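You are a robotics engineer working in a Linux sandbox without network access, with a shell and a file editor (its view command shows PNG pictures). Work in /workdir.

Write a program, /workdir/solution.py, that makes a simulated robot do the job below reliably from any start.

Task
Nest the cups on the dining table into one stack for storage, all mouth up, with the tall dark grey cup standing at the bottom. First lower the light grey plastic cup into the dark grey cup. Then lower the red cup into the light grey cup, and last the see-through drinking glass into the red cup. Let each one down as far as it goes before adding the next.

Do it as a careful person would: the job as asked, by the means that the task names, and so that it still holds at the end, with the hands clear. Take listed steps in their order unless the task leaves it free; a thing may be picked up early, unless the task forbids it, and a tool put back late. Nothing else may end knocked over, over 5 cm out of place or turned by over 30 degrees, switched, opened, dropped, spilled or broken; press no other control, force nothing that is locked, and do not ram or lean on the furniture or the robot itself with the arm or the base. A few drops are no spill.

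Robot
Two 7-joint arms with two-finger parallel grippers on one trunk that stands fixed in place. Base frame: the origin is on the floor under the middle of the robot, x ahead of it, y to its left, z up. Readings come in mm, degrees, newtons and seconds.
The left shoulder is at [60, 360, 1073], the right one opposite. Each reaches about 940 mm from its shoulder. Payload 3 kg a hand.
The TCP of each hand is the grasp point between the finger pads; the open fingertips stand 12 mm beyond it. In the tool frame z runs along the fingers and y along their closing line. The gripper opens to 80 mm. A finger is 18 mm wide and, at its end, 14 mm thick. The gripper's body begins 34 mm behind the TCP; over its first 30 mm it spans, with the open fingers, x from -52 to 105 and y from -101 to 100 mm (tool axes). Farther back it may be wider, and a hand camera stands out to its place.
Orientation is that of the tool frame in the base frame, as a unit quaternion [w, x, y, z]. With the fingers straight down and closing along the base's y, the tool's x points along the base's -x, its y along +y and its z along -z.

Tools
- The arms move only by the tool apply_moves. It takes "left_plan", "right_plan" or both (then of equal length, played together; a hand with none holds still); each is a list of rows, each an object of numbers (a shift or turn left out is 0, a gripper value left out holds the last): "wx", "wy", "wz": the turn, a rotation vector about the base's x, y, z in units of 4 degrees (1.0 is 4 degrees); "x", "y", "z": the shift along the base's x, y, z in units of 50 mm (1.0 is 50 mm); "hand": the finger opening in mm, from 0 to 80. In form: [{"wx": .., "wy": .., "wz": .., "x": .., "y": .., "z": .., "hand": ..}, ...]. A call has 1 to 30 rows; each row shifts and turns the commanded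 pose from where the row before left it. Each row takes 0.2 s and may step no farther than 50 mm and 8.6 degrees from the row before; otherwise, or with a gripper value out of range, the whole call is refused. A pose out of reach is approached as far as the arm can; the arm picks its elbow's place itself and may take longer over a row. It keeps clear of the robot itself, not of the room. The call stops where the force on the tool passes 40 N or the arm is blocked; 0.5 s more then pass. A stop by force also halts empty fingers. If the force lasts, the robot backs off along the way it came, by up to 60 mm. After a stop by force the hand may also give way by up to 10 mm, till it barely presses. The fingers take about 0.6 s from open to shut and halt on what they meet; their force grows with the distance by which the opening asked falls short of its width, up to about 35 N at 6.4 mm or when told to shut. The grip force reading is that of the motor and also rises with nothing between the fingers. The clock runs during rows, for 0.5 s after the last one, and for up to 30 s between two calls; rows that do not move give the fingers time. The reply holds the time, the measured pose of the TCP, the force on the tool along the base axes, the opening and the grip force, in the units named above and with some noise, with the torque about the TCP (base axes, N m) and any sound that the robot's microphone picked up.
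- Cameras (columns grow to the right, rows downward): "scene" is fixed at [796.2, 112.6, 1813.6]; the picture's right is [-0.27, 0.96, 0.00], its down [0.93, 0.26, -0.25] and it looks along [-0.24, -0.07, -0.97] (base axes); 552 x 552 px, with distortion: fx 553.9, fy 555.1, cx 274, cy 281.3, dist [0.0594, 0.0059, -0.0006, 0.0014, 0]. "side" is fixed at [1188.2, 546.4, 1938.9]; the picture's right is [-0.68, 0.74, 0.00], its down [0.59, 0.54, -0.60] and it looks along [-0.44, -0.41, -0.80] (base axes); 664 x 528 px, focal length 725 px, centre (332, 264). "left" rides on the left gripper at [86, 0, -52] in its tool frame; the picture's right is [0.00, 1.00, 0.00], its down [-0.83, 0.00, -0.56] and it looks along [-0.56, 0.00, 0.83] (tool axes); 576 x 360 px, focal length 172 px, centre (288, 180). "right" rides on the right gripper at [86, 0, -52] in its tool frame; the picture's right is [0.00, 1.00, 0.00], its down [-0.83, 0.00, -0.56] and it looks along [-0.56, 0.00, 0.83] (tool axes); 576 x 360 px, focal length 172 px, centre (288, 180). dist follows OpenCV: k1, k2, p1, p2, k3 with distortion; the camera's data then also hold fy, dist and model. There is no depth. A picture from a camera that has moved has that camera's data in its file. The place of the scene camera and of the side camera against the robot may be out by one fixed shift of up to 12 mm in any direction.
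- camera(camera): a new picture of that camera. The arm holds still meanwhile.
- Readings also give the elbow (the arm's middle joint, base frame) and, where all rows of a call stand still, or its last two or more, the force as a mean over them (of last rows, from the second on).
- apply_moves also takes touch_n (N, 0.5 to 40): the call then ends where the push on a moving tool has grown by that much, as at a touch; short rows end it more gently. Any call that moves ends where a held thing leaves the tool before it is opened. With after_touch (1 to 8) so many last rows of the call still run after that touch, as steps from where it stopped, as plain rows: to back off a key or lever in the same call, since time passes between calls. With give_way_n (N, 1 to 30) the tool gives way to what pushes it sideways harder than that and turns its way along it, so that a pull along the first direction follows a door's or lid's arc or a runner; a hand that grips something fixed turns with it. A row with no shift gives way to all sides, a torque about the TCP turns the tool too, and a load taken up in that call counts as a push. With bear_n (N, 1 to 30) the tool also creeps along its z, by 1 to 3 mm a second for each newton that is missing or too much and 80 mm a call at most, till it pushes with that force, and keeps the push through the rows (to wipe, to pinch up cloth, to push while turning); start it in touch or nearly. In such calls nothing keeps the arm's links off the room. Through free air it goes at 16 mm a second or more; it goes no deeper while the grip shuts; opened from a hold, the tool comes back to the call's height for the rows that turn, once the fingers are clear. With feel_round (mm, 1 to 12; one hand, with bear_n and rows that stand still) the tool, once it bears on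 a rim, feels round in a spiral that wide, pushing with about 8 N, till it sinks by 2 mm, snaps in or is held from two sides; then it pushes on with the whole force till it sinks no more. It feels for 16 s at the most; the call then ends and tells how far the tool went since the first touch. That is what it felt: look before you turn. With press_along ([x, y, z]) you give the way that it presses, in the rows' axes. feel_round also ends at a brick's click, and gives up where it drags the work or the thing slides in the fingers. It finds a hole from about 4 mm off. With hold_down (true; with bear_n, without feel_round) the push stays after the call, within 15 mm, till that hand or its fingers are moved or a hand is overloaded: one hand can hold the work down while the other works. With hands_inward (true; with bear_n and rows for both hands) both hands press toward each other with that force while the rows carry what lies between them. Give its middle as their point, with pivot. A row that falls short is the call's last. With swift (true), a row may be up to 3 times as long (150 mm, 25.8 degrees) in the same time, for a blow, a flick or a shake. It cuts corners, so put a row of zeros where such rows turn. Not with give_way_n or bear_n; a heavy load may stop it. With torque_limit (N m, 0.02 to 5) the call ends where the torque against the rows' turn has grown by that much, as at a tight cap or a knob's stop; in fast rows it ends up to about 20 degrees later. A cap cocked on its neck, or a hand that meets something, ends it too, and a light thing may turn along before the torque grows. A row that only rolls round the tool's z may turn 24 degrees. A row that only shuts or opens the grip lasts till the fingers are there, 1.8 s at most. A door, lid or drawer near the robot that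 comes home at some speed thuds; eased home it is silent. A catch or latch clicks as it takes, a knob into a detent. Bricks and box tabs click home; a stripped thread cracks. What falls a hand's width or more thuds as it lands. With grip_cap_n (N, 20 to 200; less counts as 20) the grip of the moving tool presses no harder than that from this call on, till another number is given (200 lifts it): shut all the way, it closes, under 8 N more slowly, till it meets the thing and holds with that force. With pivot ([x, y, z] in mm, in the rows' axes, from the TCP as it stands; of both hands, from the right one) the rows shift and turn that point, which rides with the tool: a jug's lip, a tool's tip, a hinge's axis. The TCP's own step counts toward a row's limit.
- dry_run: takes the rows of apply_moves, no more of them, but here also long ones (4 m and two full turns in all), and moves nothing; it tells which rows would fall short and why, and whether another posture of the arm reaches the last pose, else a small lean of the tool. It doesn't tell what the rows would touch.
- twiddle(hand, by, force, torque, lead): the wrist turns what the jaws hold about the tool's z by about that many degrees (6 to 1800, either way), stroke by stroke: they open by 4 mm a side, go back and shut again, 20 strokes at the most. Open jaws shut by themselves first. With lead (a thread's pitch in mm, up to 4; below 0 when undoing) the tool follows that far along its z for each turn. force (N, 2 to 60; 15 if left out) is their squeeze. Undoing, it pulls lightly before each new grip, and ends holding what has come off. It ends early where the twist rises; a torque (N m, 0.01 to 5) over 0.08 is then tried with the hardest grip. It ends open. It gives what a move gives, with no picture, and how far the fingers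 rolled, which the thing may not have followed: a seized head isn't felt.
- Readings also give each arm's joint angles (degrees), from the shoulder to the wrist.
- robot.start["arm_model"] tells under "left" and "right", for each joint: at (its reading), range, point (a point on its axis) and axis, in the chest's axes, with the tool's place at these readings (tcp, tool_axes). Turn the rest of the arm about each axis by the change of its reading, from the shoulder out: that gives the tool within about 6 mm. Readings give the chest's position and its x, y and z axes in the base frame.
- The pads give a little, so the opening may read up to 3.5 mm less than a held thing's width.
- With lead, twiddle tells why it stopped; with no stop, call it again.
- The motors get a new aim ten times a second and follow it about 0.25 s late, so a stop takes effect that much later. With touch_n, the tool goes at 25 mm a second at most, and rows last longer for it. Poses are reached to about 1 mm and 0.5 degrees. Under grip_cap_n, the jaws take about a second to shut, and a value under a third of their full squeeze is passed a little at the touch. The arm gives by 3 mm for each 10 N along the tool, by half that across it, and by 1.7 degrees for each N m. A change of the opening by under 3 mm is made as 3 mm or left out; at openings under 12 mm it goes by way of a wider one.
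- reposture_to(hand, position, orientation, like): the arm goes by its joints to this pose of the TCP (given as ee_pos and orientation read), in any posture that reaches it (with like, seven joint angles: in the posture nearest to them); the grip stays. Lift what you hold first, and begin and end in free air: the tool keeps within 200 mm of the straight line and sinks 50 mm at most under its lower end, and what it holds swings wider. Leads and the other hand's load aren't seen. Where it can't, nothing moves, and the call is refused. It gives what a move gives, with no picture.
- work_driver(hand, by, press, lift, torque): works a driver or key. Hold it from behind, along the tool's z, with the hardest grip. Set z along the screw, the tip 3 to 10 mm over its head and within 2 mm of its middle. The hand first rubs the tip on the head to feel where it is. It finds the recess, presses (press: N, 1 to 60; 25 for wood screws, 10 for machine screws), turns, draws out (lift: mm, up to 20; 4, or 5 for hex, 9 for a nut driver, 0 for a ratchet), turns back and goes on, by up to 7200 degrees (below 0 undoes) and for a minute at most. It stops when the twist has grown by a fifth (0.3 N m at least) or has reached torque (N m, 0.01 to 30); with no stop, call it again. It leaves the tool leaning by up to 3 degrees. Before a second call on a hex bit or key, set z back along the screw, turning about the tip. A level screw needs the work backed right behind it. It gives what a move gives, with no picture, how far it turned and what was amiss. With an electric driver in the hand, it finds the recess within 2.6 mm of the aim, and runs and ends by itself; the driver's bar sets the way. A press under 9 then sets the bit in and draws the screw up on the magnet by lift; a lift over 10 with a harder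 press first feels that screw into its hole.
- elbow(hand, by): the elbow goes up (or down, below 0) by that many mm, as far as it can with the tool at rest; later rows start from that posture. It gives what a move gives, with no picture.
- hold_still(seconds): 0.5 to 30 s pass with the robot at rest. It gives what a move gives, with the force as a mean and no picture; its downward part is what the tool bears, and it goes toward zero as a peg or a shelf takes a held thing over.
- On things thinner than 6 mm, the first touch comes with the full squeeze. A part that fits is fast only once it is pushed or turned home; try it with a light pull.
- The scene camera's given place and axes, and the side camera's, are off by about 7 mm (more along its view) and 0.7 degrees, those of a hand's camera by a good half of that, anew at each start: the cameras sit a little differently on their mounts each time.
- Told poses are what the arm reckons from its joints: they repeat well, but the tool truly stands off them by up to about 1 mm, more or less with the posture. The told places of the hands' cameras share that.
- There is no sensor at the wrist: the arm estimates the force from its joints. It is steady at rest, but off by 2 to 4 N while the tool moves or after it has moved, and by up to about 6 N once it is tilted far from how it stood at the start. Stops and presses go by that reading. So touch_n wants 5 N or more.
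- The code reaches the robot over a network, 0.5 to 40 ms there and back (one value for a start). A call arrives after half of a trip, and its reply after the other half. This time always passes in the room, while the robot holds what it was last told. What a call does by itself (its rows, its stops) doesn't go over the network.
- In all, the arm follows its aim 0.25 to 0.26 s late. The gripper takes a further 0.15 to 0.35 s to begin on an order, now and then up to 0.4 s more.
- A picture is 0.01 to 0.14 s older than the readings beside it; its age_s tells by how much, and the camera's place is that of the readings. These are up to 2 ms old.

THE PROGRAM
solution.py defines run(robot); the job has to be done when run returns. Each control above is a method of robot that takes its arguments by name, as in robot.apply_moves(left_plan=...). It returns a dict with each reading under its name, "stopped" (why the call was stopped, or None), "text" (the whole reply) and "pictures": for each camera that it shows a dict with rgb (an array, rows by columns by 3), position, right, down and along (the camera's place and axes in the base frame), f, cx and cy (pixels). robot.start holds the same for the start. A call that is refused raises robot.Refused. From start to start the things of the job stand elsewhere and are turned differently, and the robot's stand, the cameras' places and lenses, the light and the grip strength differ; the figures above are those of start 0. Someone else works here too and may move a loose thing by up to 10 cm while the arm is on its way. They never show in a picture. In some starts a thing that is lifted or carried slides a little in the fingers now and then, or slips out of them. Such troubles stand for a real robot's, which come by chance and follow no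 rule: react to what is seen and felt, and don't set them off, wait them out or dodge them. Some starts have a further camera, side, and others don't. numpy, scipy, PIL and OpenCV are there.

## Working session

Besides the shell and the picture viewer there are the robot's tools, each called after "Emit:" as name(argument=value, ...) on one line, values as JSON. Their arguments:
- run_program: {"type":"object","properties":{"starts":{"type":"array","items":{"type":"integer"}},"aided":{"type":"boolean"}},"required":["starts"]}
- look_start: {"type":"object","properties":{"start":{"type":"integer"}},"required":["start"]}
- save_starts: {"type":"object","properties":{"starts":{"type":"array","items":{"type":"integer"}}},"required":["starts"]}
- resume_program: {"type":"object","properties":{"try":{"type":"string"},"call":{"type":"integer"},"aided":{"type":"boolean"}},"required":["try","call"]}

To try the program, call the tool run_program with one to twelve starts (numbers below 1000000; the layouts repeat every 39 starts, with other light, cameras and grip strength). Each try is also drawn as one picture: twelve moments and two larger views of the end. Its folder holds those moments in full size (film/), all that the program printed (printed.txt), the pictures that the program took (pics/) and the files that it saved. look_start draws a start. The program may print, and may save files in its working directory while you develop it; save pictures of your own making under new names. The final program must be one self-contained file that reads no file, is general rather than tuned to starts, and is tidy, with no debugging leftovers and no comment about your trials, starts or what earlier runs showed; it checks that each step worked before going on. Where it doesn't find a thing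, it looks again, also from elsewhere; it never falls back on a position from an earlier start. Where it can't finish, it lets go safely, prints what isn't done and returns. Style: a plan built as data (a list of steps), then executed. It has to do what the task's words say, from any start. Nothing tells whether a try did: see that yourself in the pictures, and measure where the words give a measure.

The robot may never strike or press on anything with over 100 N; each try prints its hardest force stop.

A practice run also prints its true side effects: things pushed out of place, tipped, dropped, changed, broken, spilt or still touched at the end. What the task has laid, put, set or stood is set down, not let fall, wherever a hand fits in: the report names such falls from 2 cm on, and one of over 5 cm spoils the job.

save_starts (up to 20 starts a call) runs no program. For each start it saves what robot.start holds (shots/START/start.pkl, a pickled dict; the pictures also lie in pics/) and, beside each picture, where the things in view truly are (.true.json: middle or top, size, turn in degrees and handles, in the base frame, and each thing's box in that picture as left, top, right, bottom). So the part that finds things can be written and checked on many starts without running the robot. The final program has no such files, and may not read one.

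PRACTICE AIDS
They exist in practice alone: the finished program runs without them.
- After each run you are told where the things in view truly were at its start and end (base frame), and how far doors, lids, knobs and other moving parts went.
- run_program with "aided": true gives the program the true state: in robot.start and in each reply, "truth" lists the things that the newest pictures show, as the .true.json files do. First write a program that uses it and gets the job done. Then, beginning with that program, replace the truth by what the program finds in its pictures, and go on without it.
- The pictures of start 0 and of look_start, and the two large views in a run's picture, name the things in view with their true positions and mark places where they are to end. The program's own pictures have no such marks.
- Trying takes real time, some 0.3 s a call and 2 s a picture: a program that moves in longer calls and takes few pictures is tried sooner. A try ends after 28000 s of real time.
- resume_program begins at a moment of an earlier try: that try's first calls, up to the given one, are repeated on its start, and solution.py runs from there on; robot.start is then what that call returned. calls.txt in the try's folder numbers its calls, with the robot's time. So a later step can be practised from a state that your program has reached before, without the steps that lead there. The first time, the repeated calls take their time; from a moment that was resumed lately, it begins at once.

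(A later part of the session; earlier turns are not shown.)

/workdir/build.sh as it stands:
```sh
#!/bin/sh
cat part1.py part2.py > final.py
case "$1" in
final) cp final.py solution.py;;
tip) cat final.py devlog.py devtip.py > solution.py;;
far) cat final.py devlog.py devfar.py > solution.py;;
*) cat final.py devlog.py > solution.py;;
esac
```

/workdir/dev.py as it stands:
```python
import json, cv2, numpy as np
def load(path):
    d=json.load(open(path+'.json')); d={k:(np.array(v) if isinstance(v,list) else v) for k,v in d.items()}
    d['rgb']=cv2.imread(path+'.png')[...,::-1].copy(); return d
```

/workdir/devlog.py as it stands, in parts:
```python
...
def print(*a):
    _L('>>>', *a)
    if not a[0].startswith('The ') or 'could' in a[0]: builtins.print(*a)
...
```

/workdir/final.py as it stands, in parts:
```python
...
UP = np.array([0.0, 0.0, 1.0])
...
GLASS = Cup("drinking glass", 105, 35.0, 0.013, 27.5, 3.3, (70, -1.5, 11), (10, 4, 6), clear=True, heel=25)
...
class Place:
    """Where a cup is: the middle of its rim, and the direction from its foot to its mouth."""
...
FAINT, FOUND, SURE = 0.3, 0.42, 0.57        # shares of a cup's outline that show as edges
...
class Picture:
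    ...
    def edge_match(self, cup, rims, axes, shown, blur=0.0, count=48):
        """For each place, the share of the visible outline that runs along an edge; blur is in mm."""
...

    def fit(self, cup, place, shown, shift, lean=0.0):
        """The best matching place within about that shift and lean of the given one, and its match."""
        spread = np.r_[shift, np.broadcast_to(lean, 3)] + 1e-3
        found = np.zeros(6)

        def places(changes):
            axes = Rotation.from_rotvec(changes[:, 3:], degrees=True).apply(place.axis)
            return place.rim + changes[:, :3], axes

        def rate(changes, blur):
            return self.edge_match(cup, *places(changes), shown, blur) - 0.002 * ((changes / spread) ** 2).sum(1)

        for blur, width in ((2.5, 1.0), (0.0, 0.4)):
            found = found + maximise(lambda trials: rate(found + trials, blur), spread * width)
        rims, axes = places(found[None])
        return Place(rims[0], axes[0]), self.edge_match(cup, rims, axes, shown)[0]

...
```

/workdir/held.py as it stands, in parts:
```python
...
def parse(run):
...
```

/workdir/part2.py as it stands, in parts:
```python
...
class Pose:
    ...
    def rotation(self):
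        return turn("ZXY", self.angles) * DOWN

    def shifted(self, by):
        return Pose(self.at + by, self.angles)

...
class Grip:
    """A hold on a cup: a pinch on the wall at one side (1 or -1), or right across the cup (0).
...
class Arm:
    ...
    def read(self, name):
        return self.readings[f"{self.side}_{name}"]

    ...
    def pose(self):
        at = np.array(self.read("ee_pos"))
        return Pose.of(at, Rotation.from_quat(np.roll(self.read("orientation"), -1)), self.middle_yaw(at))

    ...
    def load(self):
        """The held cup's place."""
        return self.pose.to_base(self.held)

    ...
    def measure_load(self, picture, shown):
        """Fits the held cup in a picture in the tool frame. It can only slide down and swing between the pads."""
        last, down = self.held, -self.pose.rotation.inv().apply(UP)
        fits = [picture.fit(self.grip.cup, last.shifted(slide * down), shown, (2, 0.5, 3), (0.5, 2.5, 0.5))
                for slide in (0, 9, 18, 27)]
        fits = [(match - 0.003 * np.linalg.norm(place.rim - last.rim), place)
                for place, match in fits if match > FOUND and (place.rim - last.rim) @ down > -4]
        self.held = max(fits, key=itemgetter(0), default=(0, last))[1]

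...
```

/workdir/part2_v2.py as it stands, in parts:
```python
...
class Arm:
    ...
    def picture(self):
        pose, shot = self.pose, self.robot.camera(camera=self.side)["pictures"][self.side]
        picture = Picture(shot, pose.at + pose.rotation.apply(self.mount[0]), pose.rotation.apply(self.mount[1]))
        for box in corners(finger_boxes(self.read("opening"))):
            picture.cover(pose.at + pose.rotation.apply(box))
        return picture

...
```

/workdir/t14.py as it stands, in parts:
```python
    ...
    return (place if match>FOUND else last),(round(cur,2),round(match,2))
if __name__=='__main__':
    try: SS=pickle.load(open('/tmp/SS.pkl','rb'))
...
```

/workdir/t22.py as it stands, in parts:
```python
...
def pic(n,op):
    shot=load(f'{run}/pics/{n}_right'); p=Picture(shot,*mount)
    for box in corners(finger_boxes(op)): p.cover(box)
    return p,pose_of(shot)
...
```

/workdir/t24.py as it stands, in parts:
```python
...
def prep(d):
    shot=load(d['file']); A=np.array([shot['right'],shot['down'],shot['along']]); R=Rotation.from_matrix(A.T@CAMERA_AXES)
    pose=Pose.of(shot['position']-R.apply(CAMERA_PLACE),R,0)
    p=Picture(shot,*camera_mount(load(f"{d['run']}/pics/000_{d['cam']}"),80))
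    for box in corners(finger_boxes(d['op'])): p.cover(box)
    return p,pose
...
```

View /workdir/sheet_alt.png

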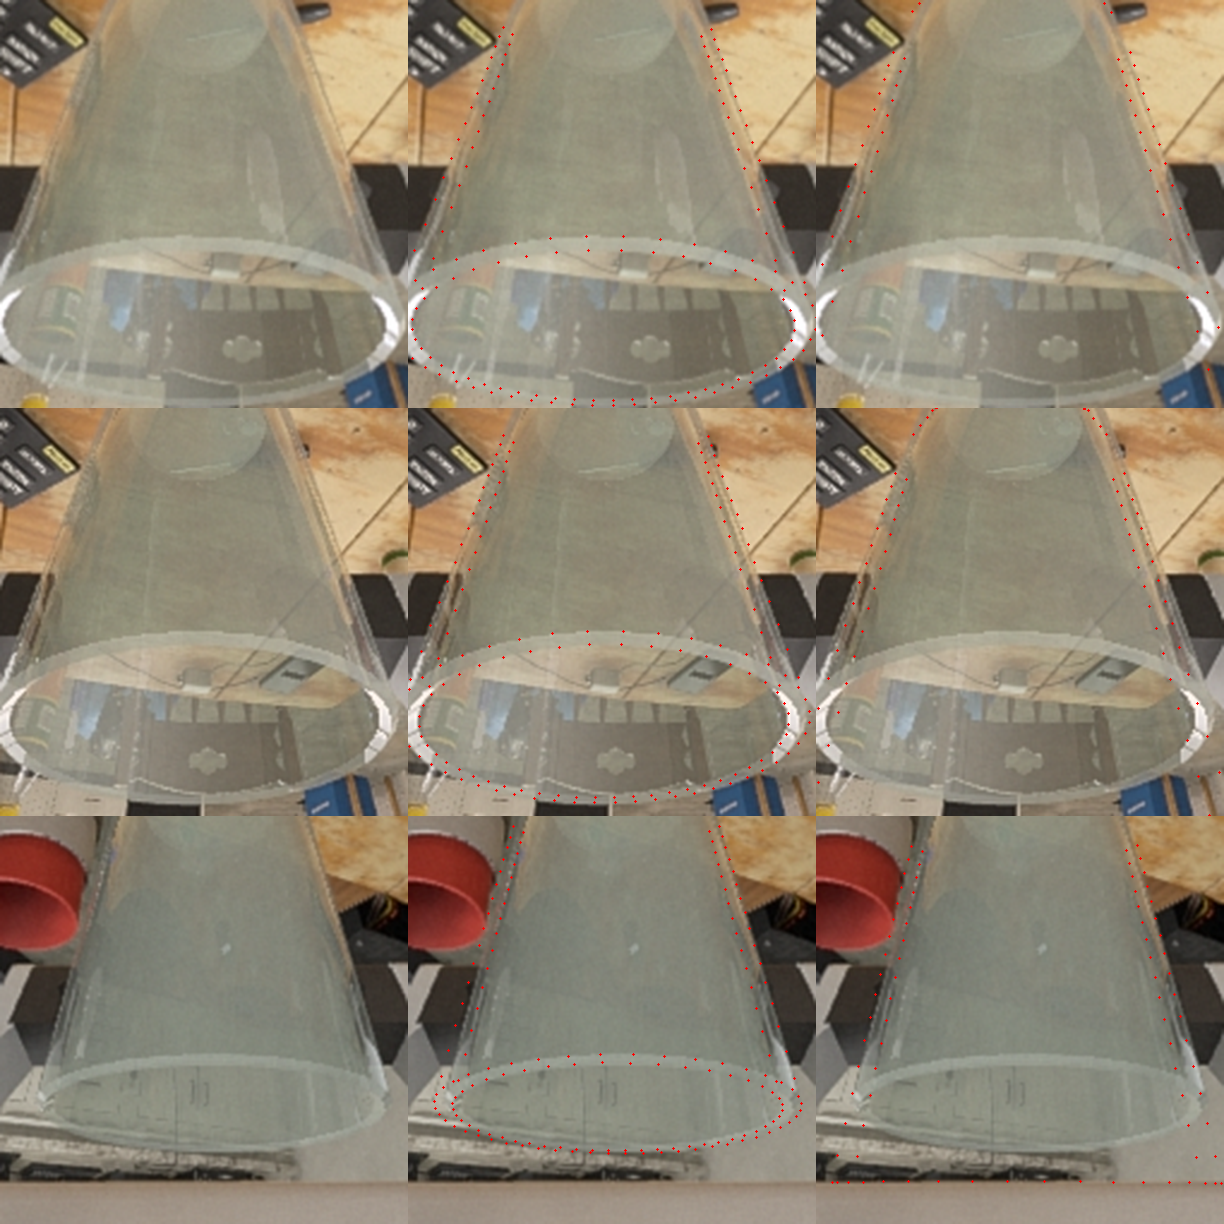

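```bash
cd /workdir && python3 - <<'EOF'
s=open('part1.py').read()
old='''    def fit(self, cup, place, shown, shift, lean=0.0):
        """The best matching place within about that shift and lean of the given one, and its match."""
'''
new='''    def fit(self, cup, place, shown, shift, lean=0.0, coarse=2.5):
        """The best matching place within about that shift and lean of the given one, and its match.

        The search begins on edges that are blurred by coarse and ends on sharp ones.
        """
'''
assert old in s
s=s.replace(old,new).replace("for blur, width in ((2.5, 1.0), (0.0, 0.4)):","for blur, width in ((coarse, 1.0), (0.0, 0.4)):")
open('part1.py','w').write(s)
s=open('part2.py').read()
old='''        fits = [picture.fit(self.grip.cup, last.shifted(slide * down), shown, (2, 0.5, 3), (0.5, 2.5, 0.5))
'''
new='''        fits = [picture.fit(self.grip.cup, last.shifted(slide * down), shown, (2, 0.5, 3), (0.5, 2.5, 0.5), 1.2)
'''
assert old in s
open('part2.py','w').write(s.replace(old,new))
s=open('t14.py').read()
s=s.replace("if __name__","""def m2(p,cup,grip,last,pose,shown):
    down=-pose.rotation.inv().apply(UP)
    fits=[p.fit(cup,last.shifted(s*down),shown,(2,0.5,3),(0.5,2.5,0.5),1.2) for s in (0,9,18,27)]
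    fits=[f for f in fits if (f[0].rim-last.rim)@down>-4]
    cur=p.edge_match(cup,last.rim[None],last.axis[None],shown)[0]
    place,match=max(fits,key=lambda f:f[1]-0.003*np.linalg.norm(f[0].rim-last.rim),default=(last,0))
    return (place if match>FOUND else last),(round(cur,2),round(match,2))
if __name__""",1)
open('t14.py','w').write(s)
EOF
cat part1.py part2.py > final.py
export OMP_NUM_THREADS=1 OPENBLAS_NUM_THREADS=1; python3 t14.py m1 > /tmp/m1.txt 2>&1 & python3 t14.py m2 > /tmp/m2.txt 2>&1; wait; for f in /tmp/m1.txt /tmp/m2.txt; do echo $f; sed 's/np.float[0-9]*//g' $f | cut -c1-150; done
```

```text
/tmp/m1.txt
010_start116 35 G (0, -20) rise/move [-4. -1.  0.] 2.7 0 bite 17.4 ((0.47), (0.55))
351 rms [0.9  0.94 1.18 0.57] max [4.1 3.  3.3 2.7]
123.09463882446289
/tmp/m2.txt
008_start104 12 L (-1, 0) seat/let_down/fe [ 1. -4.  1.] 0.6 0 bite 23.4 ((0.63), (0.65))
010_start116 35 G (0, -20) rise/move [-4. -1.  0.] 2.7 0 bite 17.5 ((0.47), (0.55))
351 rms [0.89 1.01 1.18 0.57] max [4.1 3.9 3.2 2.7]
121.55407810211182
```

```bash
cd /workdir && cat > t29.py <<'EOF'
exec(open('t22.py').read().split("p,pose=pic('104'")[0])
coarse=float(sys.argv[1]); rng=np.random.default_rng(1)
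def measure(p,pose,last,shown):
    down=-pose.rotation.inv().apply(UP)
    fits=[p.fit(GLASS,last.shifted(s*down),shown,(2,0.5,3),(0.5,2.5,0.5),coarse) for s in (0,9,18,27)]
    fits=[(m-0.003*np.linalg.norm(f.rim-last.rim),f) for f,m in fits if m>FOUND and (f.rim-last.rim)@down>-4]
    return max(fits,key=itemgetter(0),default=(0,last))
nom=Grip(GLASS,0,-38).held
P=[pic(n,67) for n in ('104','108','110')]
E=[]
for k in range(50):
    last=Place(nom.rim+rng.normal(size=3)*0.6,Rotation.from_rotvec(rng.normal(size=3)*0.4,degrees=True).apply(nom.axis)); e=[]
    for p,pose in P:
        m,last=measure(p,pose,last,105); e.append(np.degrees(np.arccos(min(1,last.axis@nom.axis))))
    E.append(e)
E=np.array(E); print(coarse,'over 3 deg',(E>3).sum(0),'max',E.max(0).round(1),'mean',E.mean(0).round(1))
EOF
export OMP_NUM_THREADS=1 OPENBLAS_NUM_THREADS=1; python3 t29.py 2.5 | tail -n 1 & python3 t29.py 1.2 | tail -n 1; wait
```

```text
1.2 over 3 deg [0 0 0] max [2.5 1.6 2. ] mean [1.5 0.7 1.3]
2.5 over 3 deg [ 4 35 45] max [5.4 5.8 6.6] mean [2.  4.3 5.6]
```

```bash
cd /workdir && cat > t30.py <<'EOF'
from t24 import *
coarse=float(sys.argv[1]); rng=np.random.default_rng(1)
def measure(p,pose,last,shown):
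    down=-pose.rotation.inv().apply(UP)
    fits=[p.fit(GLASS,last.shifted(s*down),shown,(2,0.5,3),(0.5,2.5,0.5),coarse) for s in (0,9,18,27)]
    fits=[(m-0.003*np.linalg.norm(f.rim-last.rim),f) for f,m in fits if m>FOUND and (f.rim-last.rim)@down>-4]
    return max(fits,key=itemgetter(0),default=(0,last))
ALL=[]
for run in sorted(glob.glob('runs/01[3-7]_*')):
    if not os.path.exists(run+'/log.txt'): continue
    D=parse(run)
    for take in sorted({d['take'] for d in D}):
        S=[d for d in D if d['take']==take and d['cup']=='G' and abs(d['grip'][1])<90 and not d['tag'].startswith('seat')][:3]
        if len(S)<3: continue
        P=[prep(d) for d in S]; nom=Grip(GLASS,*S[0]['grip']).held; E=[]
        for k in range(3):
            last=Place(nom.rim+rng.normal(size=3)*0.6,Rotation.from_rotvec(rng.normal(size=3)*0.4,degrees=True).apply(nom.axis))
            for p,pose in P: m,last=measure(p,pose,last,105)
            E.append((np.degrees(np.arccos(min(1,last.axis@nom.axis))),m,np.linalg.norm(last.rim-nom.rim)))
        E=np.array(E); ALL.append(E)
        if E[:,0].max()>2.5: print(run[5:],S[0]['grip'],E.T.round(2).tolist())
A=np.concatenate(ALL); print(coarse,len(A),'over3',(A[:,0]>3).sum(),'mean',A.mean(0).round(3))
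EOF
export OMP_NUM_THREADS=1 OPENBLAS_NUM_THREADS=1; python3 t30.py 2.5 > /tmp/m1.txt 2>&1 & python3 t30.py 1.2 > /tmp/m2.txt 2>&1; wait; cat /tmp/m1.txt /tmp/m2.txt
```

```text
013_start207 (0, -20) [[3.77, 3.77, 3.74], [0.55, 0.55, 0.55], [3.81, 3.82, 3.79]]
014_start220 (0, -20) [[3.19, 3.26, 3.22], [0.52, 0.52, 0.52], [2.23, 2.31, 2.25]]
016_start200 (1, -52) [[5.05, 5.04, 5.07], [0.9, 0.9, 0.9], [9.4, 9.54, 9.72]]
017_start231 (0, -20) [[3.59, 2.49, 2.49], [0.51, 0.55, 0.55], [1.08, 2.0, 1.99]]
2.5 123 over3 10 mean [1.011 0.647 1.546]
013_start207 (0, -20) [[3.62, 3.63, 3.75], [0.55, 0.55, 0.55], [3.65, 3.66, 3.79]]
014_start220 (0, -20) [[3.22, 3.25, 3.25], [0.52, 0.52, 0.52], [2.27, 2.29, 2.31]]
016_start200 (1, -52) [[5.04, 5.05, 5.06], [0.9, 0.9, 0.9], [9.59, 9.68, 9.67]]
017_start231 (0, -20) [[2.49, 2.52, 2.49], [0.55, 0.55, 0.55], [2.02, 2.05, 2.0]]
1.2 123 over3 9 mean [1.002 0.647 1.568]
```

```bash
cd /workdir && ./build.sh final && diff solution_v3.py solution.py; cp solution.py solution_v4.py; cp part1.py part1_v4.py; cp part2.py part2_v4.py; awk 'length>120' solution.py | wc -l; md5sum solution.py
```

```text
298,299c298,302
<     def fit(self, cup, place, shown, shift, lean=0.0):
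<         """The best matching place within about that shift and lean of the given one, and its match."""
---
>     def fit(self, cup, place, shown, shift, lean=0.0, coarse=2.5):
>         """The best matching place within about that shift and lean of the given one, and its match.
> 
>         The search begins on edges that are blurred by coarse and ends on sharp ones.
>         """
310c313
<         for blur, width in ((2.5, 1.0), (0.0, 0.4)):
---
>         for blur, width in ((coarse, 1.0), (0.0, 0.4)):
652c655
<         fits = [picture.fit(self.grip.cup, last.shifted(slide * down), shown, (2, 0.5, 3), (0.5, 2.5, 0.5))
---
>         fits = [picture.fit(self.grip.cup, last.shifted(slide * down), shown, (2, 0.5, 3), (0.5, 2.5, 0.5), 1.2)
0
9844c5e3ab08c7db724b126703e82c3a  solution.py
```

Emit:
run_program(starts=[2050,2066,2067,2068,3005,3006,3007,3008,3009,3010,3011,3012])

```text
start 2050: the program ran to its end; ended at 149 s after 105 calls; force stops 0; side effects: none; picture: runs/021_start2050/film.png
truly, at the start (base frame, mm): plastic cup middle [726.0, 141.0, 814.0], turned -35.0 degrees; tall plastic cup middle [605.0, 226.0, 824.0], turned 123.0 degrees; plastic cup middle [774.0, 250.0, 805.0], turned -45.0 degrees; drinking glass middle [844.0, -43.0, 813.0], turned 25.0 degrees; lid middle [735.0, 440.0, 816.0], turned 135.0 degrees; modelling clay tub middle [735.0, 440.0, 789.0], turned 135.0 degrees; bottle cap middle [450.0, 219.0, 767.0], turned 135.0 degrees; charging cable middle [650.0, 470.0, 740.0]
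truly, at the end (base frame, mm): plastic cup middle [606.0, 226.0, 886.0], turned -18.0 degrees; tall plastic cup middle [606.0, 226.0, 824.0], turned 122.0 degrees; plastic cup middle [606.0, 226.0, 937.0], turned -59.0 degrees; drinking glass middle [605.0, 225.0, 979.0], turned -4.0 degrees
truly, parts that move: keyboard delete key slides from 0 (shut) to 2 (open) mm: -0 at the start, -0 to -0 on the way, -0 at the end; keyboard zero key slides from 0 (shut) to 2 (open) mm: -0 at the start, -0 to -0 on the way, -0 at the end; keyboard enter key slides from 0 (shut) to 2 (open) mm: -0 at the start, -0 to -0 on the way, -0 at the end; keyboard nine key slides from 0 (shut) to 2 (open) mm: -0 at the start, -0 to -0 on the way, -0 at the end; keyboard p key slides from 0 (shut) to 2 (open) mm: -0 at the start, -0 to -0 on the way, -0 at the end; keyboard o key slides from 0 (shut) to 2 (open) mm: -0 at the start, -0 to -0 on the way, -0 at the end; keyboard shift key slides from 0 (shut) to 2 (open) mm: -0 at the start, -0 to -0 on the way, -0 at the end; keyboard eight key slides from 0 (shut) to 2 (open) mm: -0 at the start, -0 to -0 on the way, -0 at the end
The light grey cup is in the dark grey cup.
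The red cup is in the light grey cup.
The drinking glass is in the red cup.

start 2066: the program ran to its end; ended at 157 s after 112 calls; force stops 0; side effects: none; picture: runs/021_start2066/film.png
truly, at the start (base frame, mm): plastic cup middle [738.0, 46.0, 814.0], turned 14.0 degrees; tall plastic cup middle [557.0, 91.0, 824.0], turned 135.0 degrees; plastic cup middle [777.0, 284.0, 805.0], turned -134.0 degrees; drinking glass middle [801.0, -70.0, 813.0], turned -162.0 degrees; bottle cap middle [450.0, 148.0, 767.0], turned 135.0 degrees; lid middle [735.0, 370.0, 816.0], turned 135.0 degrees; modelling clay tub middle [735.0, 370.0, 789.0], turned 135.0 degrees; charging cable middle [650.0, 399.0, 740.0]
truly, at the end (base frame, mm): plastic cup middle [558.0, 92.0, 885.0], turned 34.0 degrees; tall plastic cup middle [559.0, 91.0, 824.0], turned 142.0 degrees; plastic cup middle [558.0, 93.0, 937.0], turned -145.0 degrees; drinking glass middle [558.0, 93.0, 979.0], turned -156.0 degrees
truly, parts that move: keyboard delete key slides from 0 (shut) to 2 (open) mm: -0 at the start, -0 to -0 on the way, -0 at the end; keyboard zero key slides from 0 (shut) to 2 (open) mm: -0 at the start, -0 to -0 on the way, -0 at the end; keyboard nine key slides from 0 (shut) to 2 (open) mm: -0 at the start, -0 to -0 on the way, -0 at the end; keyboard p key slides from 0 (shut) to 2 (open) mm: -0 at the start, -0 to -0 on the way, -0 at the end; keyboard eight key slides from 0 (shut) to 2 (open) mm: -0 at the start, -0 to -0 on the way, -0 at the end; keyboard enter key slides from 0 (shut) to 2 (open) mm: -0 at the start, -0 to -0 on the way, -0 at the end; keyboard seven key slides from 0 (shut) to 2 (open) mm: -0 at the start, -0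 to -0 on the way, -0 at the end; keyboard o key slides from 0 (shut) to 2 (open) mm: -0 at the start, -0 to -0 on the way, -0 at the end
The light grey cup is in the dark grey cup.
The red cup is in the light grey cup.
The drinking glass is in the red cup.

start 2067: the program ran to its end; ended at 140 s after 102 calls; force stops 0; side effects: none; picture: runs/021_start2067/film.png
truly, at the start (base frame, mm): plastic cup middle [714.0, 23.0, 814.0], turned -61.0 degrees; tall plastic cup middle [573.0, 78.0, 824.0], turned 160.0 degrees; plastic cup middle [803.0, 235.0, 805.0], turned -17.0 degrees; drinking glass middle [809.0, -50.0, 813.0], turned 107.0 degrees; lid middle [735.0, 370.0, 816.0], turned 135.0 degrees; modelling clay tub middle [735.0, 370.0, 789.0], turned 135.0 degrees
truly, at the end (base frame, mm): plastic cup middle [573.0, 80.0, 884.0], turned -63.0 degrees; tall plastic cup middle [573.0, 80.0, 824.0], turned 157.0 degrees; plastic cup middle [573.0, 80.0, 935.0], turned 5.0 degrees; drinking glass middle [573.0, 80.0, 978.0], turned 29.0 degrees
truly, parts that move: keyboard delete key slides from 0 (shut) to 2 (open) mm: -0 at the start, -0 to -0 on the way, -0 at the end; keyboard zero key slides from 0 (shut) to 2 (open) mm: -0 at the start, -0 to -0 on the way, -0 at the end; keyboard nine key slides from 0 (shut) to 2 (open) mm: -0 at the start, -0 to -0 on the way, -0 at the end; keyboard p key slides from 0 (shut) to 2 (open) mm: -0 at the start, -0 to -0 on the way, -0 at the end; keyboard enter key slides from 0 (shut) to 2 (open) mm: -0 at the start, -0 to -0 on the way, -0 at the end; keyboard eight key slides from 0 (shut) to 2 (open) mm: -0 at the start, -0 to -0 on the way, -0 at the end; keyboard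 seven key slides from 0 (shut) to 2 (open) mm: -0 at the start, -0 to -0 on the way, -0 at the end; keyboard o key slides from 0 (shut) to 2 (open) mm: -0 at the start, -0 to -0 on the way, -0 at the end
The light grey cup is in the dark grey cup.
The red cup is in the light grey cup.
The drinking glass is in the red cup.

start 2068: the program ran to its end; ended at 157 s after 105 calls; force stops 0; side effects: none; picture: runs/021_start2068/film.png
truly, at the start (base frame, mm): plastic cup middle [725.0, 35.0, 814.0], turned 176.0 degrees; tall plastic cup middle [582.0, 88.0, 824.0], turned -102.0 degrees; plastic cup middle [748.0, 182.0, 805.0], turned -143.0 degrees; drinking glass middle [835.0, -49.0, 813.0], turned -95.0 degrees; lid middle [735.0, 370.0, 816.0], turned 135.0 degrees; bottle cap middle [450.0, 148.0, 767.0], turned 135.0 degrees; modelling clay tub middle [735.0, 370.0, 789.0], turned 135.0 degrees
truly, at the end (base frame, mm): plastic cup middle [582.0, 90.0, 885.0], turned 154.0 degrees; tall plastic cup middle [583.0, 91.0, 824.0], turned -99.0 degrees; plastic cup middle [582.0, 90.0, 936.0], turned -170.0 degrees; drinking glass middle [582.0, 90.0, 978.0], turned -172.0 degrees
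truly, parts that move: keyboard delete key slides from 0 (shut) to 2 (open) mm: -0 at the start, -0 to -0 on the way, -0 at the end; keyboard zero key slides from 0 (shut) to 2 (open) mm: -0 at the start, -0 to -0 on the way, -0 at the end; keyboard nine key slides from 0 (shut) to 2 (open) mm: -0 at the start, -0 to -0 on the way, -0 at the end; keyboard eight key slides from 0 (shut) to 2 (open) mm: -0 at the start, -0 to -0 on the way, -0 at the end; keyboard enter key slides from 0 (shut) to 2 (open) mm: -0 at the start, -0 to -0 on the way, -0 at the end; keyboard shift key slides from 0 (shut) to 2 (open) mm: -0 at the start, -0 to -0 on the way, -0 at the end; keyboard p key slides from 0 (shut) to 2 (open) mm: -0 at the start, -0 to -0 on the way, -0 at the end; keyboard colon key slides from 0 (shut) to 2 (open) mm: -0 at the start, -0 to -0 on the way, -0 at the end
The light grey cup is in the dark grey cup.
The red cup is in the light grey cup.
The drinking glass is in the red cup.

start 3005: the program ran to its end; ended at 411 s after 180 calls; force stops 0; side effects: none; picture: runs/021_start3005/film.png
truly, at the start (base frame, mm): plastic cup middle [709.0, 79.0, 814.0], turned 53.0 degrees; tall plastic cup middle [592.0, 126.0, 824.0], turned 135.0 degrees; plastic cup middle [803.0, 216.0, 805.0], turned 123.0 degrees; drinking glass middle [899.0, -113.0, 813.0], turned 102.0 degrees; lid middle [770.0, 405.0, 816.0], turned 135.0 degrees; bottle cap middle [485.0, 183.0, 767.0], turned 135.0 degrees
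truly, at the end (base frame, mm): plastic cup middle [594.0, 129.0, 884.0], turned 21.0 degrees; tall plastic cup middle [594.0, 129.0, 824.0], turned 134.0 degrees; plastic cup middle [595.0, 128.0, 936.0], turned 21.0 degrees; drinking glass middle [709.0, 79.0, 794.0], turned 152.0 degrees
truly, parts that move: keyboard delete key slides from 0 (shut) to 2 (open) mm: -0 at the start, -0 to -0 on the way, -0 at the end; keyboard zero key slides from 0 (shut) to 2 (open) mm: -0 at the start, -0 to -0 on the way, -0 at the end; keyboard nine key slides from 0 (shut) to 2 (open) mm: -0 at the start, -0 to -0 on the way, -0 at the end; keyboard enter key slides from 0 (shut) to 2 (open) mm: -0 at the start, -0 to -0 on the way, -0 at the end; keyboard p key slides from 0 (shut) to 2 (open) mm: -0 at the start, -0 to -0 on the way, -0 at the end; keyboard eight key slides from 0 (shut) to 2 (open) mm: -0 at the start, -0 to -0 on the way, -0 at the end; keyboard seven key slides from 0 (shut) to 2 (open) mm: -0 at the start, -0 to -0 on the way, -0 at the end; keyboard six key slides from 0 (shut) to 2 (open) mm: -0 at the start, -0 to -0 on the way, -0 at the end
The light grey cup is in the dark grey cup.
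The red cup is in the light grey cup.
Setback: the drinking glass is no longer between the fingers.
Setback: the drinking glass does not show where it was.
Setback: the drinking glass does not show where it was.
Setback: the drinking glass does not show where it was.
Setback: the drinking glass does not show where it was.
Setback: the drinking glass does not show where it was.
Not done: the drinking glass is not in the red cup.

start 3006: the program ran to its end; ended at 146 s after 104 calls; force stops 0; side effects: none; picture: runs/021_start3006/film.png
truly, at the start (base frame, mm): plastic cup middle [654.0, 67.0, 814.0], turned 120.0 degrees; tall plastic cup middle [515.0, 132.0, 824.0], turned -46.0 degrees; plastic cup middle [711.0, 221.0, 805.0], turned -65.0 degrees; drinking glass middle [778.0, -31.0, 813.0], turned -117.0 degrees; lid middle [699.0, 405.0, 816.0], turned 135.0 degrees; modelling clay tub middle [699.0, 405.0, 789.0], turned 135.0 degrees; charging cable middle [614.0, 434.0, 740.0]; bottle cap middle [415.0, 183.0, 767.0], turned 135.0 degrees
truly, at the end (base frame, mm): plastic cup middle [515.0, 132.0, 885.0], turned 97.0 degrees; tall plastic cup middle [515.0, 132.0, 824.0], turned -44.0 degrees; plastic cup middle [515.0, 133.0, 937.0], turned -77.0 degrees; drinking glass middle [516.0, 133.0, 979.0], turned -131.0 degrees
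truly, parts that move: keyboard delete key slides from 0 (shut) to 2 (open) mm: -0 at the start, -0 to -0 on the way, -0 at the end; keyboard zero key slides from 0 (shut) to 2 (open) mm: -0 at the start, -0 to -0 on the way, -0 at the end; keyboard nine key slides from 0 (shut) to 2 (open) mm: -0 at the start, -0 to -0 on the way, -0 at the end; keyboard p key slides from 0 (shut) to 2 (open) mm: -0 at the start, -0 to -0 on the way, -0 at the end; keyboard enter key slides from 0 (shut) to 2 (open) mm: -0 at the start, -0 to -0 on the way, -0 at the end; keyboard eight key slides from 0 (shut) to 2 (open) mm: -0 at the start, -0 to -0 on the way, -0 at the end; keyboard o key slides from 0 (shut) to 2 (open) mm: -0 at the start, -0 to -0 on the way, -0 at the end; keyboard shift key slides from 0 (shut) to 2 (open) mm: -0 at the start, -0 to -0 on the way, -0 at the end
The light grey cup is in the dark grey cup.
The red cup is in the light grey cup.
The drinking glass is in the red cup.

start 3007: the program ran to its end; ended at 150 s after 113 calls; force stops 0; side effects: none; picture: runs/021_start3007/film.png
truly, at the start (base frame, mm): plastic cup middle [637.0, 122.0, 814.0], turned -87.0 degrees; tall plastic cup middle [486.0, 161.0, 824.0], turned 135.0 degrees; plastic cup middle [680.0, 274.0, 805.0], turned -59.0 degrees; drinking glass middle [724.0, 7.0, 813.0], turned -87.0 degrees; lid middle [664.0, 440.0, 816.0], turned 135.0 degrees; modelling clay tub middle [664.0, 440.0, 789.0], turned 135.0 degrees; charging cable middle [579.0, 470.0, 740.0]
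truly, at the end (base frame, mm): plastic cup middle [486.0, 161.0, 884.0], turned -75.0 degrees; tall plastic cup middle [486.0, 161.0, 824.0], turned 141.0 degrees; plastic cup middle [487.0, 161.0, 935.0], turned -70.0 degrees; drinking glass middle [487.0, 161.0, 978.0], turned -83.0 degrees; lid middle [664.0, 440.0, 816.0], turned 135.0 degrees
truly, parts that move: keyboard delete key slides from 0 (shut) to 2 (open) mm: -0 at the start, -0 to -0 on the way, -0 at the end; keyboard zero key slides from 0 (shut) to 2 (open) mm: -0 at the start, -0 to -0 on the way, -0 at the end; keyboard nine key slides from 0 (shut) to 2 (open) mm: -0 at the start, -0 to -0 on the way, -0 at the end; keyboard enter key slides from 0 (shut) to 2 (open) mm: -0 at the start, -0 to -0 on the way, -0 at the end; keyboard p key slides from 0 (shut) to 2 (open) mm: -0 at the start, -0 to -0 on the way, -0 at the end; keyboard eight key slides from 0 (shut) to 2 (open) mm: -0 at the start, -0 to -0 on the way, -0 at the end; keyboard shift key slides from 0 (shut) to 2 (open) mm: -0 at the start, -0 to -0 on the way, -0 at the end; keyboard seven key slides from 0 (shut) to 2 (open) mm: -0 at the start, -0 to -0 on the way, -0 at the end
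The light grey cup is in the dark grey cup.
The red cup is in the light grey cup.
The drinking glass is in the red cup.

start 3008: the program ran to its end; ended at 150 s after 109 calls; force stops 0; side effects: none; picture: runs/021_start3008/film.png
truly, at the start (base frame, mm): plastic cup middle [668.0, 66.0, 814.0], turned 94.0 degrees; tall plastic cup middle [529.0, 115.0, 824.0], turned -139.0 degrees; plastic cup middle [682.0, 238.0, 805.0], turned 14.0 degrees; drinking glass middle [851.0, -170.0, 813.0], turned -45.0 degrees; lid middle [699.0, 405.0, 816.0], turned 135.0 degrees; modelling clay tub middle [699.0, 405.0, 789.0], turned 135.0 degrees; bottle cap middle [415.0, 183.0, 767.0], turned 135.0 degrees; charging cable middle [614.0, 434.0, 740.0]
truly, at the end (base frame, mm): plastic cup middle [529.0, 116.0, 884.0], turned 68.0 degrees; tall plastic cup middle [529.0, 116.0, 824.0], turned -152.0 degrees; plastic cup middle [529.0, 116.0, 935.0], turned 0.0 degrees; drinking glass middle [529.0, 116.0, 978.0], turned -49.0 degrees
truly, parts that move: keyboard delete key slides from 0 (shut) to 2 (open) mm: -0 at the start, -0 to -0 on the way, -0 at the end; keyboard zero key slides from 0 (shut) to 2 (open) mm: -0 at the start, -0 to -0 on the way, -0 at the end; keyboard nine key slides from 0 (shut) to 2 (open) mm: -0 at the start, -0 to -0 on the way, -0 at the end; keyboard p key slides from 0 (shut) to 2 (open) mm: -0 at the start, -0 to -0 on the way, -0 at the end; keyboard enter key slides from 0 (shut) to 2 (open) mm: -0 at the start, -0 to -0 on the way, -0 at the end; keyboard eight key slides from 0 (shut) to 2 (open) mm: -0 at the start, -0 to -0 on the way, -0 at the end; keyboard five key slides from 0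 (shut) to 2 (open) mm: -0 at the start, -0 to -0 on the way, -0 at the end; keyboard six key slides from 0 (shut) to 2 (open) mm: -0 at the start, -0 to -0 on the way, -0 at the end
The light grey cup is in the dark grey cup.
The red cup is in the light grey cup.
The drinking glass is in the red cup.

start 3009: the program ran to its end; ended at 143 s after 102 calls; force stops 0; side effects: none; picture: runs/021_start3009/film.png
truly, at the start (base frame, mm): plastic cup middle [700.0, 133.0, 814.0], turned 60.0 degrees; tall plastic cup middle [550.0, 197.0, 824.0], turned -40.0 degrees; plastic cup middle [709.0, 313.0, 805.0], turned -32.0 degrees; drinking glass middle [738.0, -9.0, 813.0], turned -27.0 degrees; lid middle [699.0, 476.0, 816.0], turned 135.0 degrees; bottle cap middle [415.0, 254.0, 767.0], turned 135.0 degrees; modelling clay tub middle [699.0, 476.0, 789.0], turned 135.0 degrees; charging cable middle [614.0, 505.0, 740.0]
truly, at the end (base frame, mm): plastic cup middle [552.0, 198.0, 885.0], turned 64.0 degrees; tall plastic cup middle [552.0, 198.0, 824.0], turned -40.0 degrees; plastic cup middle [552.0, 198.0, 935.0], turned -40.0 degrees; drinking glass middle [551.0, 198.0, 978.0], turned -37.0 degrees
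truly, parts that move: keyboard delete key slides from 0 (shut) to 2 (open) mm: -0 at the start, -0 to -0 on the way, -0 at the end; keyboard zero key slides from 0 (shut) to 2 (open) mm: -0 at the start, -0 to -0 on the way, -0 at the end; keyboard nine key slides from 0 (shut) to 2 (open) mm: -0 at the start, -0 to -0 on the way, -0 at the end; keyboard p key slides from 0 (shut) to 2 (open) mm: -0 at the start, -0 to -0 on the way, -0 at the end; keyboard enter key slides from 0 (shut) to 2 (open) mm: -0 at the start, -0 to -0 on the way, -0 at the end; keyboard eight key slides from 0 (shut) to 2 (open) mm: -0 at the start, -0 to -0 on the way, -0 at the end; keyboard o key slides from 0 (shut) to 2 (open) mm: -0 at the start, -0 to -0 on the way, -0 at the end; keyboard shift key slides from 0 (shut) to 2 (open) mm: -0 at the start, -0 to -0 on the way, -0 at the end
The light grey cup is in the dark grey cup.
The red cup is in the light grey cup.
The drinking glass is in the red cup.

start 3010: the program ran to its end; ended at 145 s after 102 calls; force stops 0; side effects: none; picture: runs/021_start3010/film.png
truly, at the start (base frame, mm): plastic cup middle [704.0, 82.0, 814.0], turned -178.0 degrees; tall plastic cup middle [533.0, 143.0, 824.0], turned -125.0 degrees; plastic cup middle [742.0, 310.0, 805.0], turned 140.0 degrees; drinking glass middle [803.0, -74.0, 813.0], turned 121.0 degrees; bottle cap middle [415.0, 183.0, 767.0], turned 135.0 degrees
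truly, at the end (base frame, mm): plastic cup middle [534.0, 143.0, 885.0], turned 170.0 degrees; tall plastic cup middle [534.0, 143.0, 824.0], turned -122.0 degrees; plastic cup middle [534.0, 143.0, 936.0], turned 93.0 degrees; drinking glass middle [535.0, 142.0, 978.0], turned 88.0 degrees
truly, parts that move: keyboard delete key slides from 0 (shut) to 2 (open) mm: -0 at the start, -0 to -0 on the way, -0 at the end; keyboard zero key slides from 0 (shut) to 2 (open) mm: -0 at the start, -0 to -0 on the way, -0 at the end; keyboard enter key slides from 0 (shut) to 2 (open) mm: -0 at the start, -0 to -0 on the way, -0 at the end; keyboard shift key slides from 0 (shut) to 2 (open) mm: -0 at the start, -0 to -0 on the way, -0 at the end; keyboard nine key slides from 0 (shut) to 2 (open) mm: -0 at the start, -0 to -0 on the way, -0 at the end; keyboard p key slides from 0 (shut) to 2 (open) mm: -0 at the start, -0 to -0 on the way, -0 at the end; keyboard o key slides from 0 (shut) to 2 (open) mm: -0 at the start, -0 to -0 on the way, -0 at the end; keyboard colon key slides from 0 (shut) to 2 (open) mm: -0 at the start, -0 to -0 on the way, -0 at the end
The light grey cup is in the dark grey cup.
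The red cup is in the light grey cup.
The drinking glass is in the red cup.

start 3011: the program ran to its end; ended at 139 s after 100 calls; force stops 0; side effects: none; picture: runs/021_start3011/film.png
truly, at the start (base frame, mm): plastic cup middle [754.0, 33.0, 814.0], turned -133.0 degrees; tall plastic cup middle [548.0, 87.0, 824.0], turned 63.0 degrees; plastic cup middle [771.0, 233.0, 805.0], turned -119.0 degrees; drinking glass middle [791.0, -114.0, 813.0], turned 76.0 degrees; lid middle [735.0, 370.0, 816.0], turned 135.0 degrees
truly, at the end (base frame, mm): plastic cup middle [549.0, 87.0, 885.0], turned -121.0 degrees; tall plastic cup middle [549.0, 87.0, 824.0], turned 64.0 degrees; plastic cup middle [549.0, 87.0, 936.0], turned -122.0 degrees; drinking glass middle [549.0, 87.0, 978.0], turned 52.0 degrees
truly, parts that move: keyboard delete key slides from 0 (shut) to 2 (open) mm: -0 at the start, -0 to -0 on the way, -0 at the end; keyboard zero key slides from 0 (shut) to 2 (open) mm: -0 at the start, -0 to -0 on the way, -0 at the end; keyboard nine key slides from 0 (shut) to 2 (open) mm: -0 at the start, -0 to -0 on the way, -0 at the end; keyboard p key slides from 0 (shut) to 2 (open) mm: -0 at the start, -0 to -0 on the way, -0 at the end; keyboard eight key slides from 0 (shut) to 2 (open) mm: -0 at the start, -0 to -0 on the way, -0 at the end; keyboard enter key slides from 0 (shut) to 2 (open) mm: -0 at the start, -0 to -0 on the way, -0 at the end; keyboard seven key slides from 0 (shut) to 2 (open) mm: -0 at the start, -0 to -0 on the way, -0 at the end; keyboard six key slides from 0 (shut) to 2 (open) mm: -0 at the start, -0 to -0 on the way, -0 at the end
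The light grey cup is in the dark grey cup.
The red cup is in the light grey cup.
The drinking glass is in the red cup.

start 3012: the program ran to its end; ended at 138 s after 99 calls; force stops 0; side effects: none; picture: runs/021_start3012/film.png
truly, at the start (base frame, mm): plastic cup middle [567.0, 52.0, 814.0], turned 53.0 degrees; tall plastic cup middle [465.0, 119.0, 824.0], turned 104.0 degrees; plastic cup middle [688.0, 281.0, 805.0], turned -93.0 degrees; drinking glass middle [747.0, -124.0, 813.0], turned 35.0 degrees; lid middle [629.0, 405.0, 816.0], turned 135.0 degrees; modelling clay tub middle [629.0, 405.0, 789.0], turned 135.0 degrees
truly, at the end (base frame, mm): plastic cup middle [464.0, 121.0, 881.0], turned 37.0 degrees; tall plastic cup middle [464.0, 121.0, 824.0], turned 106.0 degrees; plastic cup middle [464.0, 122.0, 932.0], turned -106.0 degrees; drinking glass middle [464.0, 121.0, 973.0], turned 66.0 degrees; lid middle [629.0, 405.0, 816.0], turned 135.0 degrees
truly, parts that move: keyboard delete key slides from 0 (shut) to 2 (open) mm: -0 at the start, -0 to -0 on the way, -0 at the end; keyboard zero key slides from 0 (shut) to 2 (open) mm: -0 at the start, -0 to -0 on the way, -0 at the end; keyboard nine key slides from 0 (shut) to 2 (open) mm: -0 at the start, -0 to -0 on the way, -0 at the end; keyboard p key slides from 0 (shut) to 2 (open) mm: -0 at the start, -0 to -0 on the way, -0 at the end; keyboard enter key slides from 0 (shut) to 2 (open) mm: -0 at the start, -0 to -0 on the way, -0 at the end; keyboard eight key slides from 0 (shut) to 2 (open) mm: -0 at the start, -0 to -0 on the way, -0 at the end; keyboard shift key slides from 0 (shut) to 2 (open) mm: -0 at the start, -0 to -0 on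 the way, -0 at the end; keyboard right key slides from 0 (shut) to 2 (open) mm: -0 at the start, -0 to -0 on the way, -0 at the end
The light grey cup is in the dark grey cup.
The red cup is in the light grey cup.
The drinking glass is in the red cup.
```

View /workdir/runs/021_start3005/film.png

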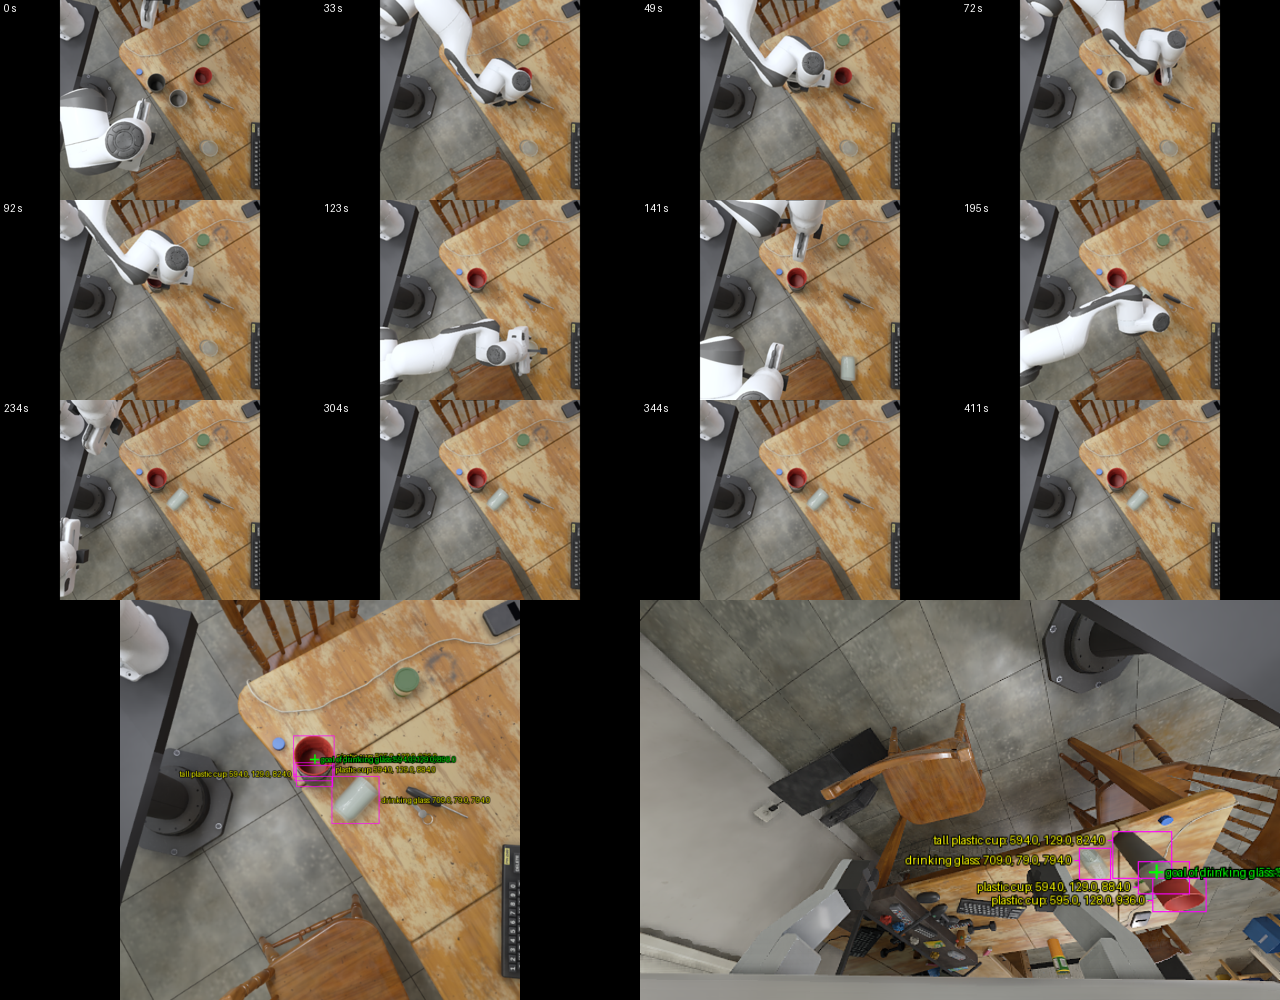

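```bash
cd /workdir && cat runs/021_start3005/calls.txt | tail -n +70 | awk '{printf "%s:%d:%s ", $1,$2,substr($4,1,1)}'; echo; python3 - <<'EOF'
import glob,json
for f in sorted(glob.glob('runs/021_start3005/pics/*.json')):
    n=f.split('/')[-1][:-5]
    if int(n[:3])>85:
        j=json.load(open(f)); print(n,*(( [round(v) for v in j['position']],[round(v,2) for v in j['along']]) if 's' != n[4] else ()),end='; ')
EOF
```

```text
70:99:a 71:100:a 72:102:a 73:103:a 74:104:a 75:104:c 76:108:a 77:108:d 78:114:a 79:116:a 80:116:c 81:119:a 82:119:c 83:120:a 84:120:c 85:122:a 86:124:a 87:126:a 88:132:a 89:135:a 90:137:a 91:140:a 92:140:c 93:140:c 94:140:c 95:140:c 96:162:a 97:162:d 98:163:a 99:168:a 100:168:c 101:171:a 102:171:c 103:173:a 104:173:c 105:176:a 106:177:a 107:180:a 108:180:c 109:182:d 110:189:a 111:194:a 112:194:c 113:196:a 114:198:a 115:201:a 116:201:c 117:202:a 118:204:a 119:204:c 120:211:a 121:211:d 122:212:a 123:218:a 124:218:c 125:221:a 126:221:c 127:228:a 128:231:a 129:234:a 130:234:c 131:234:c 132:234:c 133:234:c 134:261:a 135:261:d 136:266:a 137:266:c 138:270:a 139:270:c 140:277:a 141:279:a 142:281:a 143:281:c 144:281:c 145:281:c 146:281:c 147:304:a 148:304:d 149:310:a 150:311:a 151:311:c 152:314:a 153:314:c 154:321:a 155:322:a 156:323:a 157:323:c 158:323:c 159:323:c 160:323:c 161:344:d 162:349:a 163:349:c 164:353:a 165:353:c 166:361:a 167:363:a 168:366:a 169:366:c 170:366:c 171:366:c 172:366:c 173:394:a 174:394:d 175:399:a 176:399:c 177:402:a 178:402:c 179:410:a 180:410:a 
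090_left [632, 215, 1084] [-0.04, -0.57, -0.82]; 096_right [936, -105, 1156] [0.06, 0.02, -1.0]; 098_right [932, -106, 1011] [0.06, 0.01, -1.0]; 100_right [934, -108, 981] [0.06, 0.03, -1.0]; 111_left [514, 230, 1201] [0.56, -0.0, -0.83]; 112_right [514, -229, 1203] [0.56, -0.0, -0.83]; 113_scene; 114_side; 120_right [846, -97, 1099] [0.43, -0.58, -0.69]; 123_right [846, -102, 914] [0.46, -0.57, -0.69]; 125_right [856, -103, 888] [0.46, -0.56, -0.69]; 130_right [864, -108, 1146] [0.46, -0.56, -0.69]; 135_right [674, -27, 906] [0.05, 0.71, -0.7]; 139_right [674, -27, 841] [0.05, 0.71, -0.7]; 142_right [698, -51, 917] [0.06, 0.71, -0.7]; 148_left [745, 167, 1160] [-0.14, -0.41, -0.9]; 150_left [744, 169, 930] [-0.14, -0.41, -0.9]; 155_left [335, 214, 1221] [0.55, -0.1, -0.83]; 156_right [334, -215, 1223] [0.55, 0.1, -0.83]; 157_scene; 158_side; 163_left [749, 167, 1161] [-0.16, -0.4, -0.9]; 165_left [748, 168, 930] [-0.15, -0.4, -0.9]; 170_left [585, 536, 1182] [0.43, -0.36, -0.83]; 171_right [584, -535, 1183] [0.43, 0.36, -0.83]; 172_scene; 173_side; 179_left [749, 163, 1162] [-0.15, -0.4, -0.9]; 181_left [750, 174, 930] [-0.14, -0.41, -0.9]; 186_left [339, 559, 1232] [0.53, -0.19, -0.83]; 187_right [339, -560, 1234] [0.53, 0.19, -0.83]; 188_scene; 189_side; 193_left [747, 167, 1162] [-0.16, -0.4, -0.9]; 195_left [747, 167, 930] [-0.15, -0.4, -0.9]; 200_left [514, 230, 1202] [0.56, 0.0, -0.83]; 201_right [513, -230, 1203] [0.56, -0.0, -0.83]; 202_scene; 203_side; 208_left [747, 167, 1160] [-0.12, -0.42, -0.9]; 210_left [748, 178, 929] [-0.12, -0.42, -0.9]; 
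```

```bash
cd /workdir && python3 -c "
from PIL import Image, ImageDraw
names=['142_right','148_left','150_left','165_left']
W,H=576,360
sheet=Image.new('RGB',(2*W,2*H))
for i,n in enumerate(names):
    im=Image.open(f'runs/021_start3005/pics/{n}.png').convert('RGB')
    ImageDraw.Draw(im).text((4,4),n,fill=(255,255,0))
    sheet.paste(im,((i%2)*W,(i//2)*H))
sheet.save('sheet3005.png')
"
```

```text
(no output)
```

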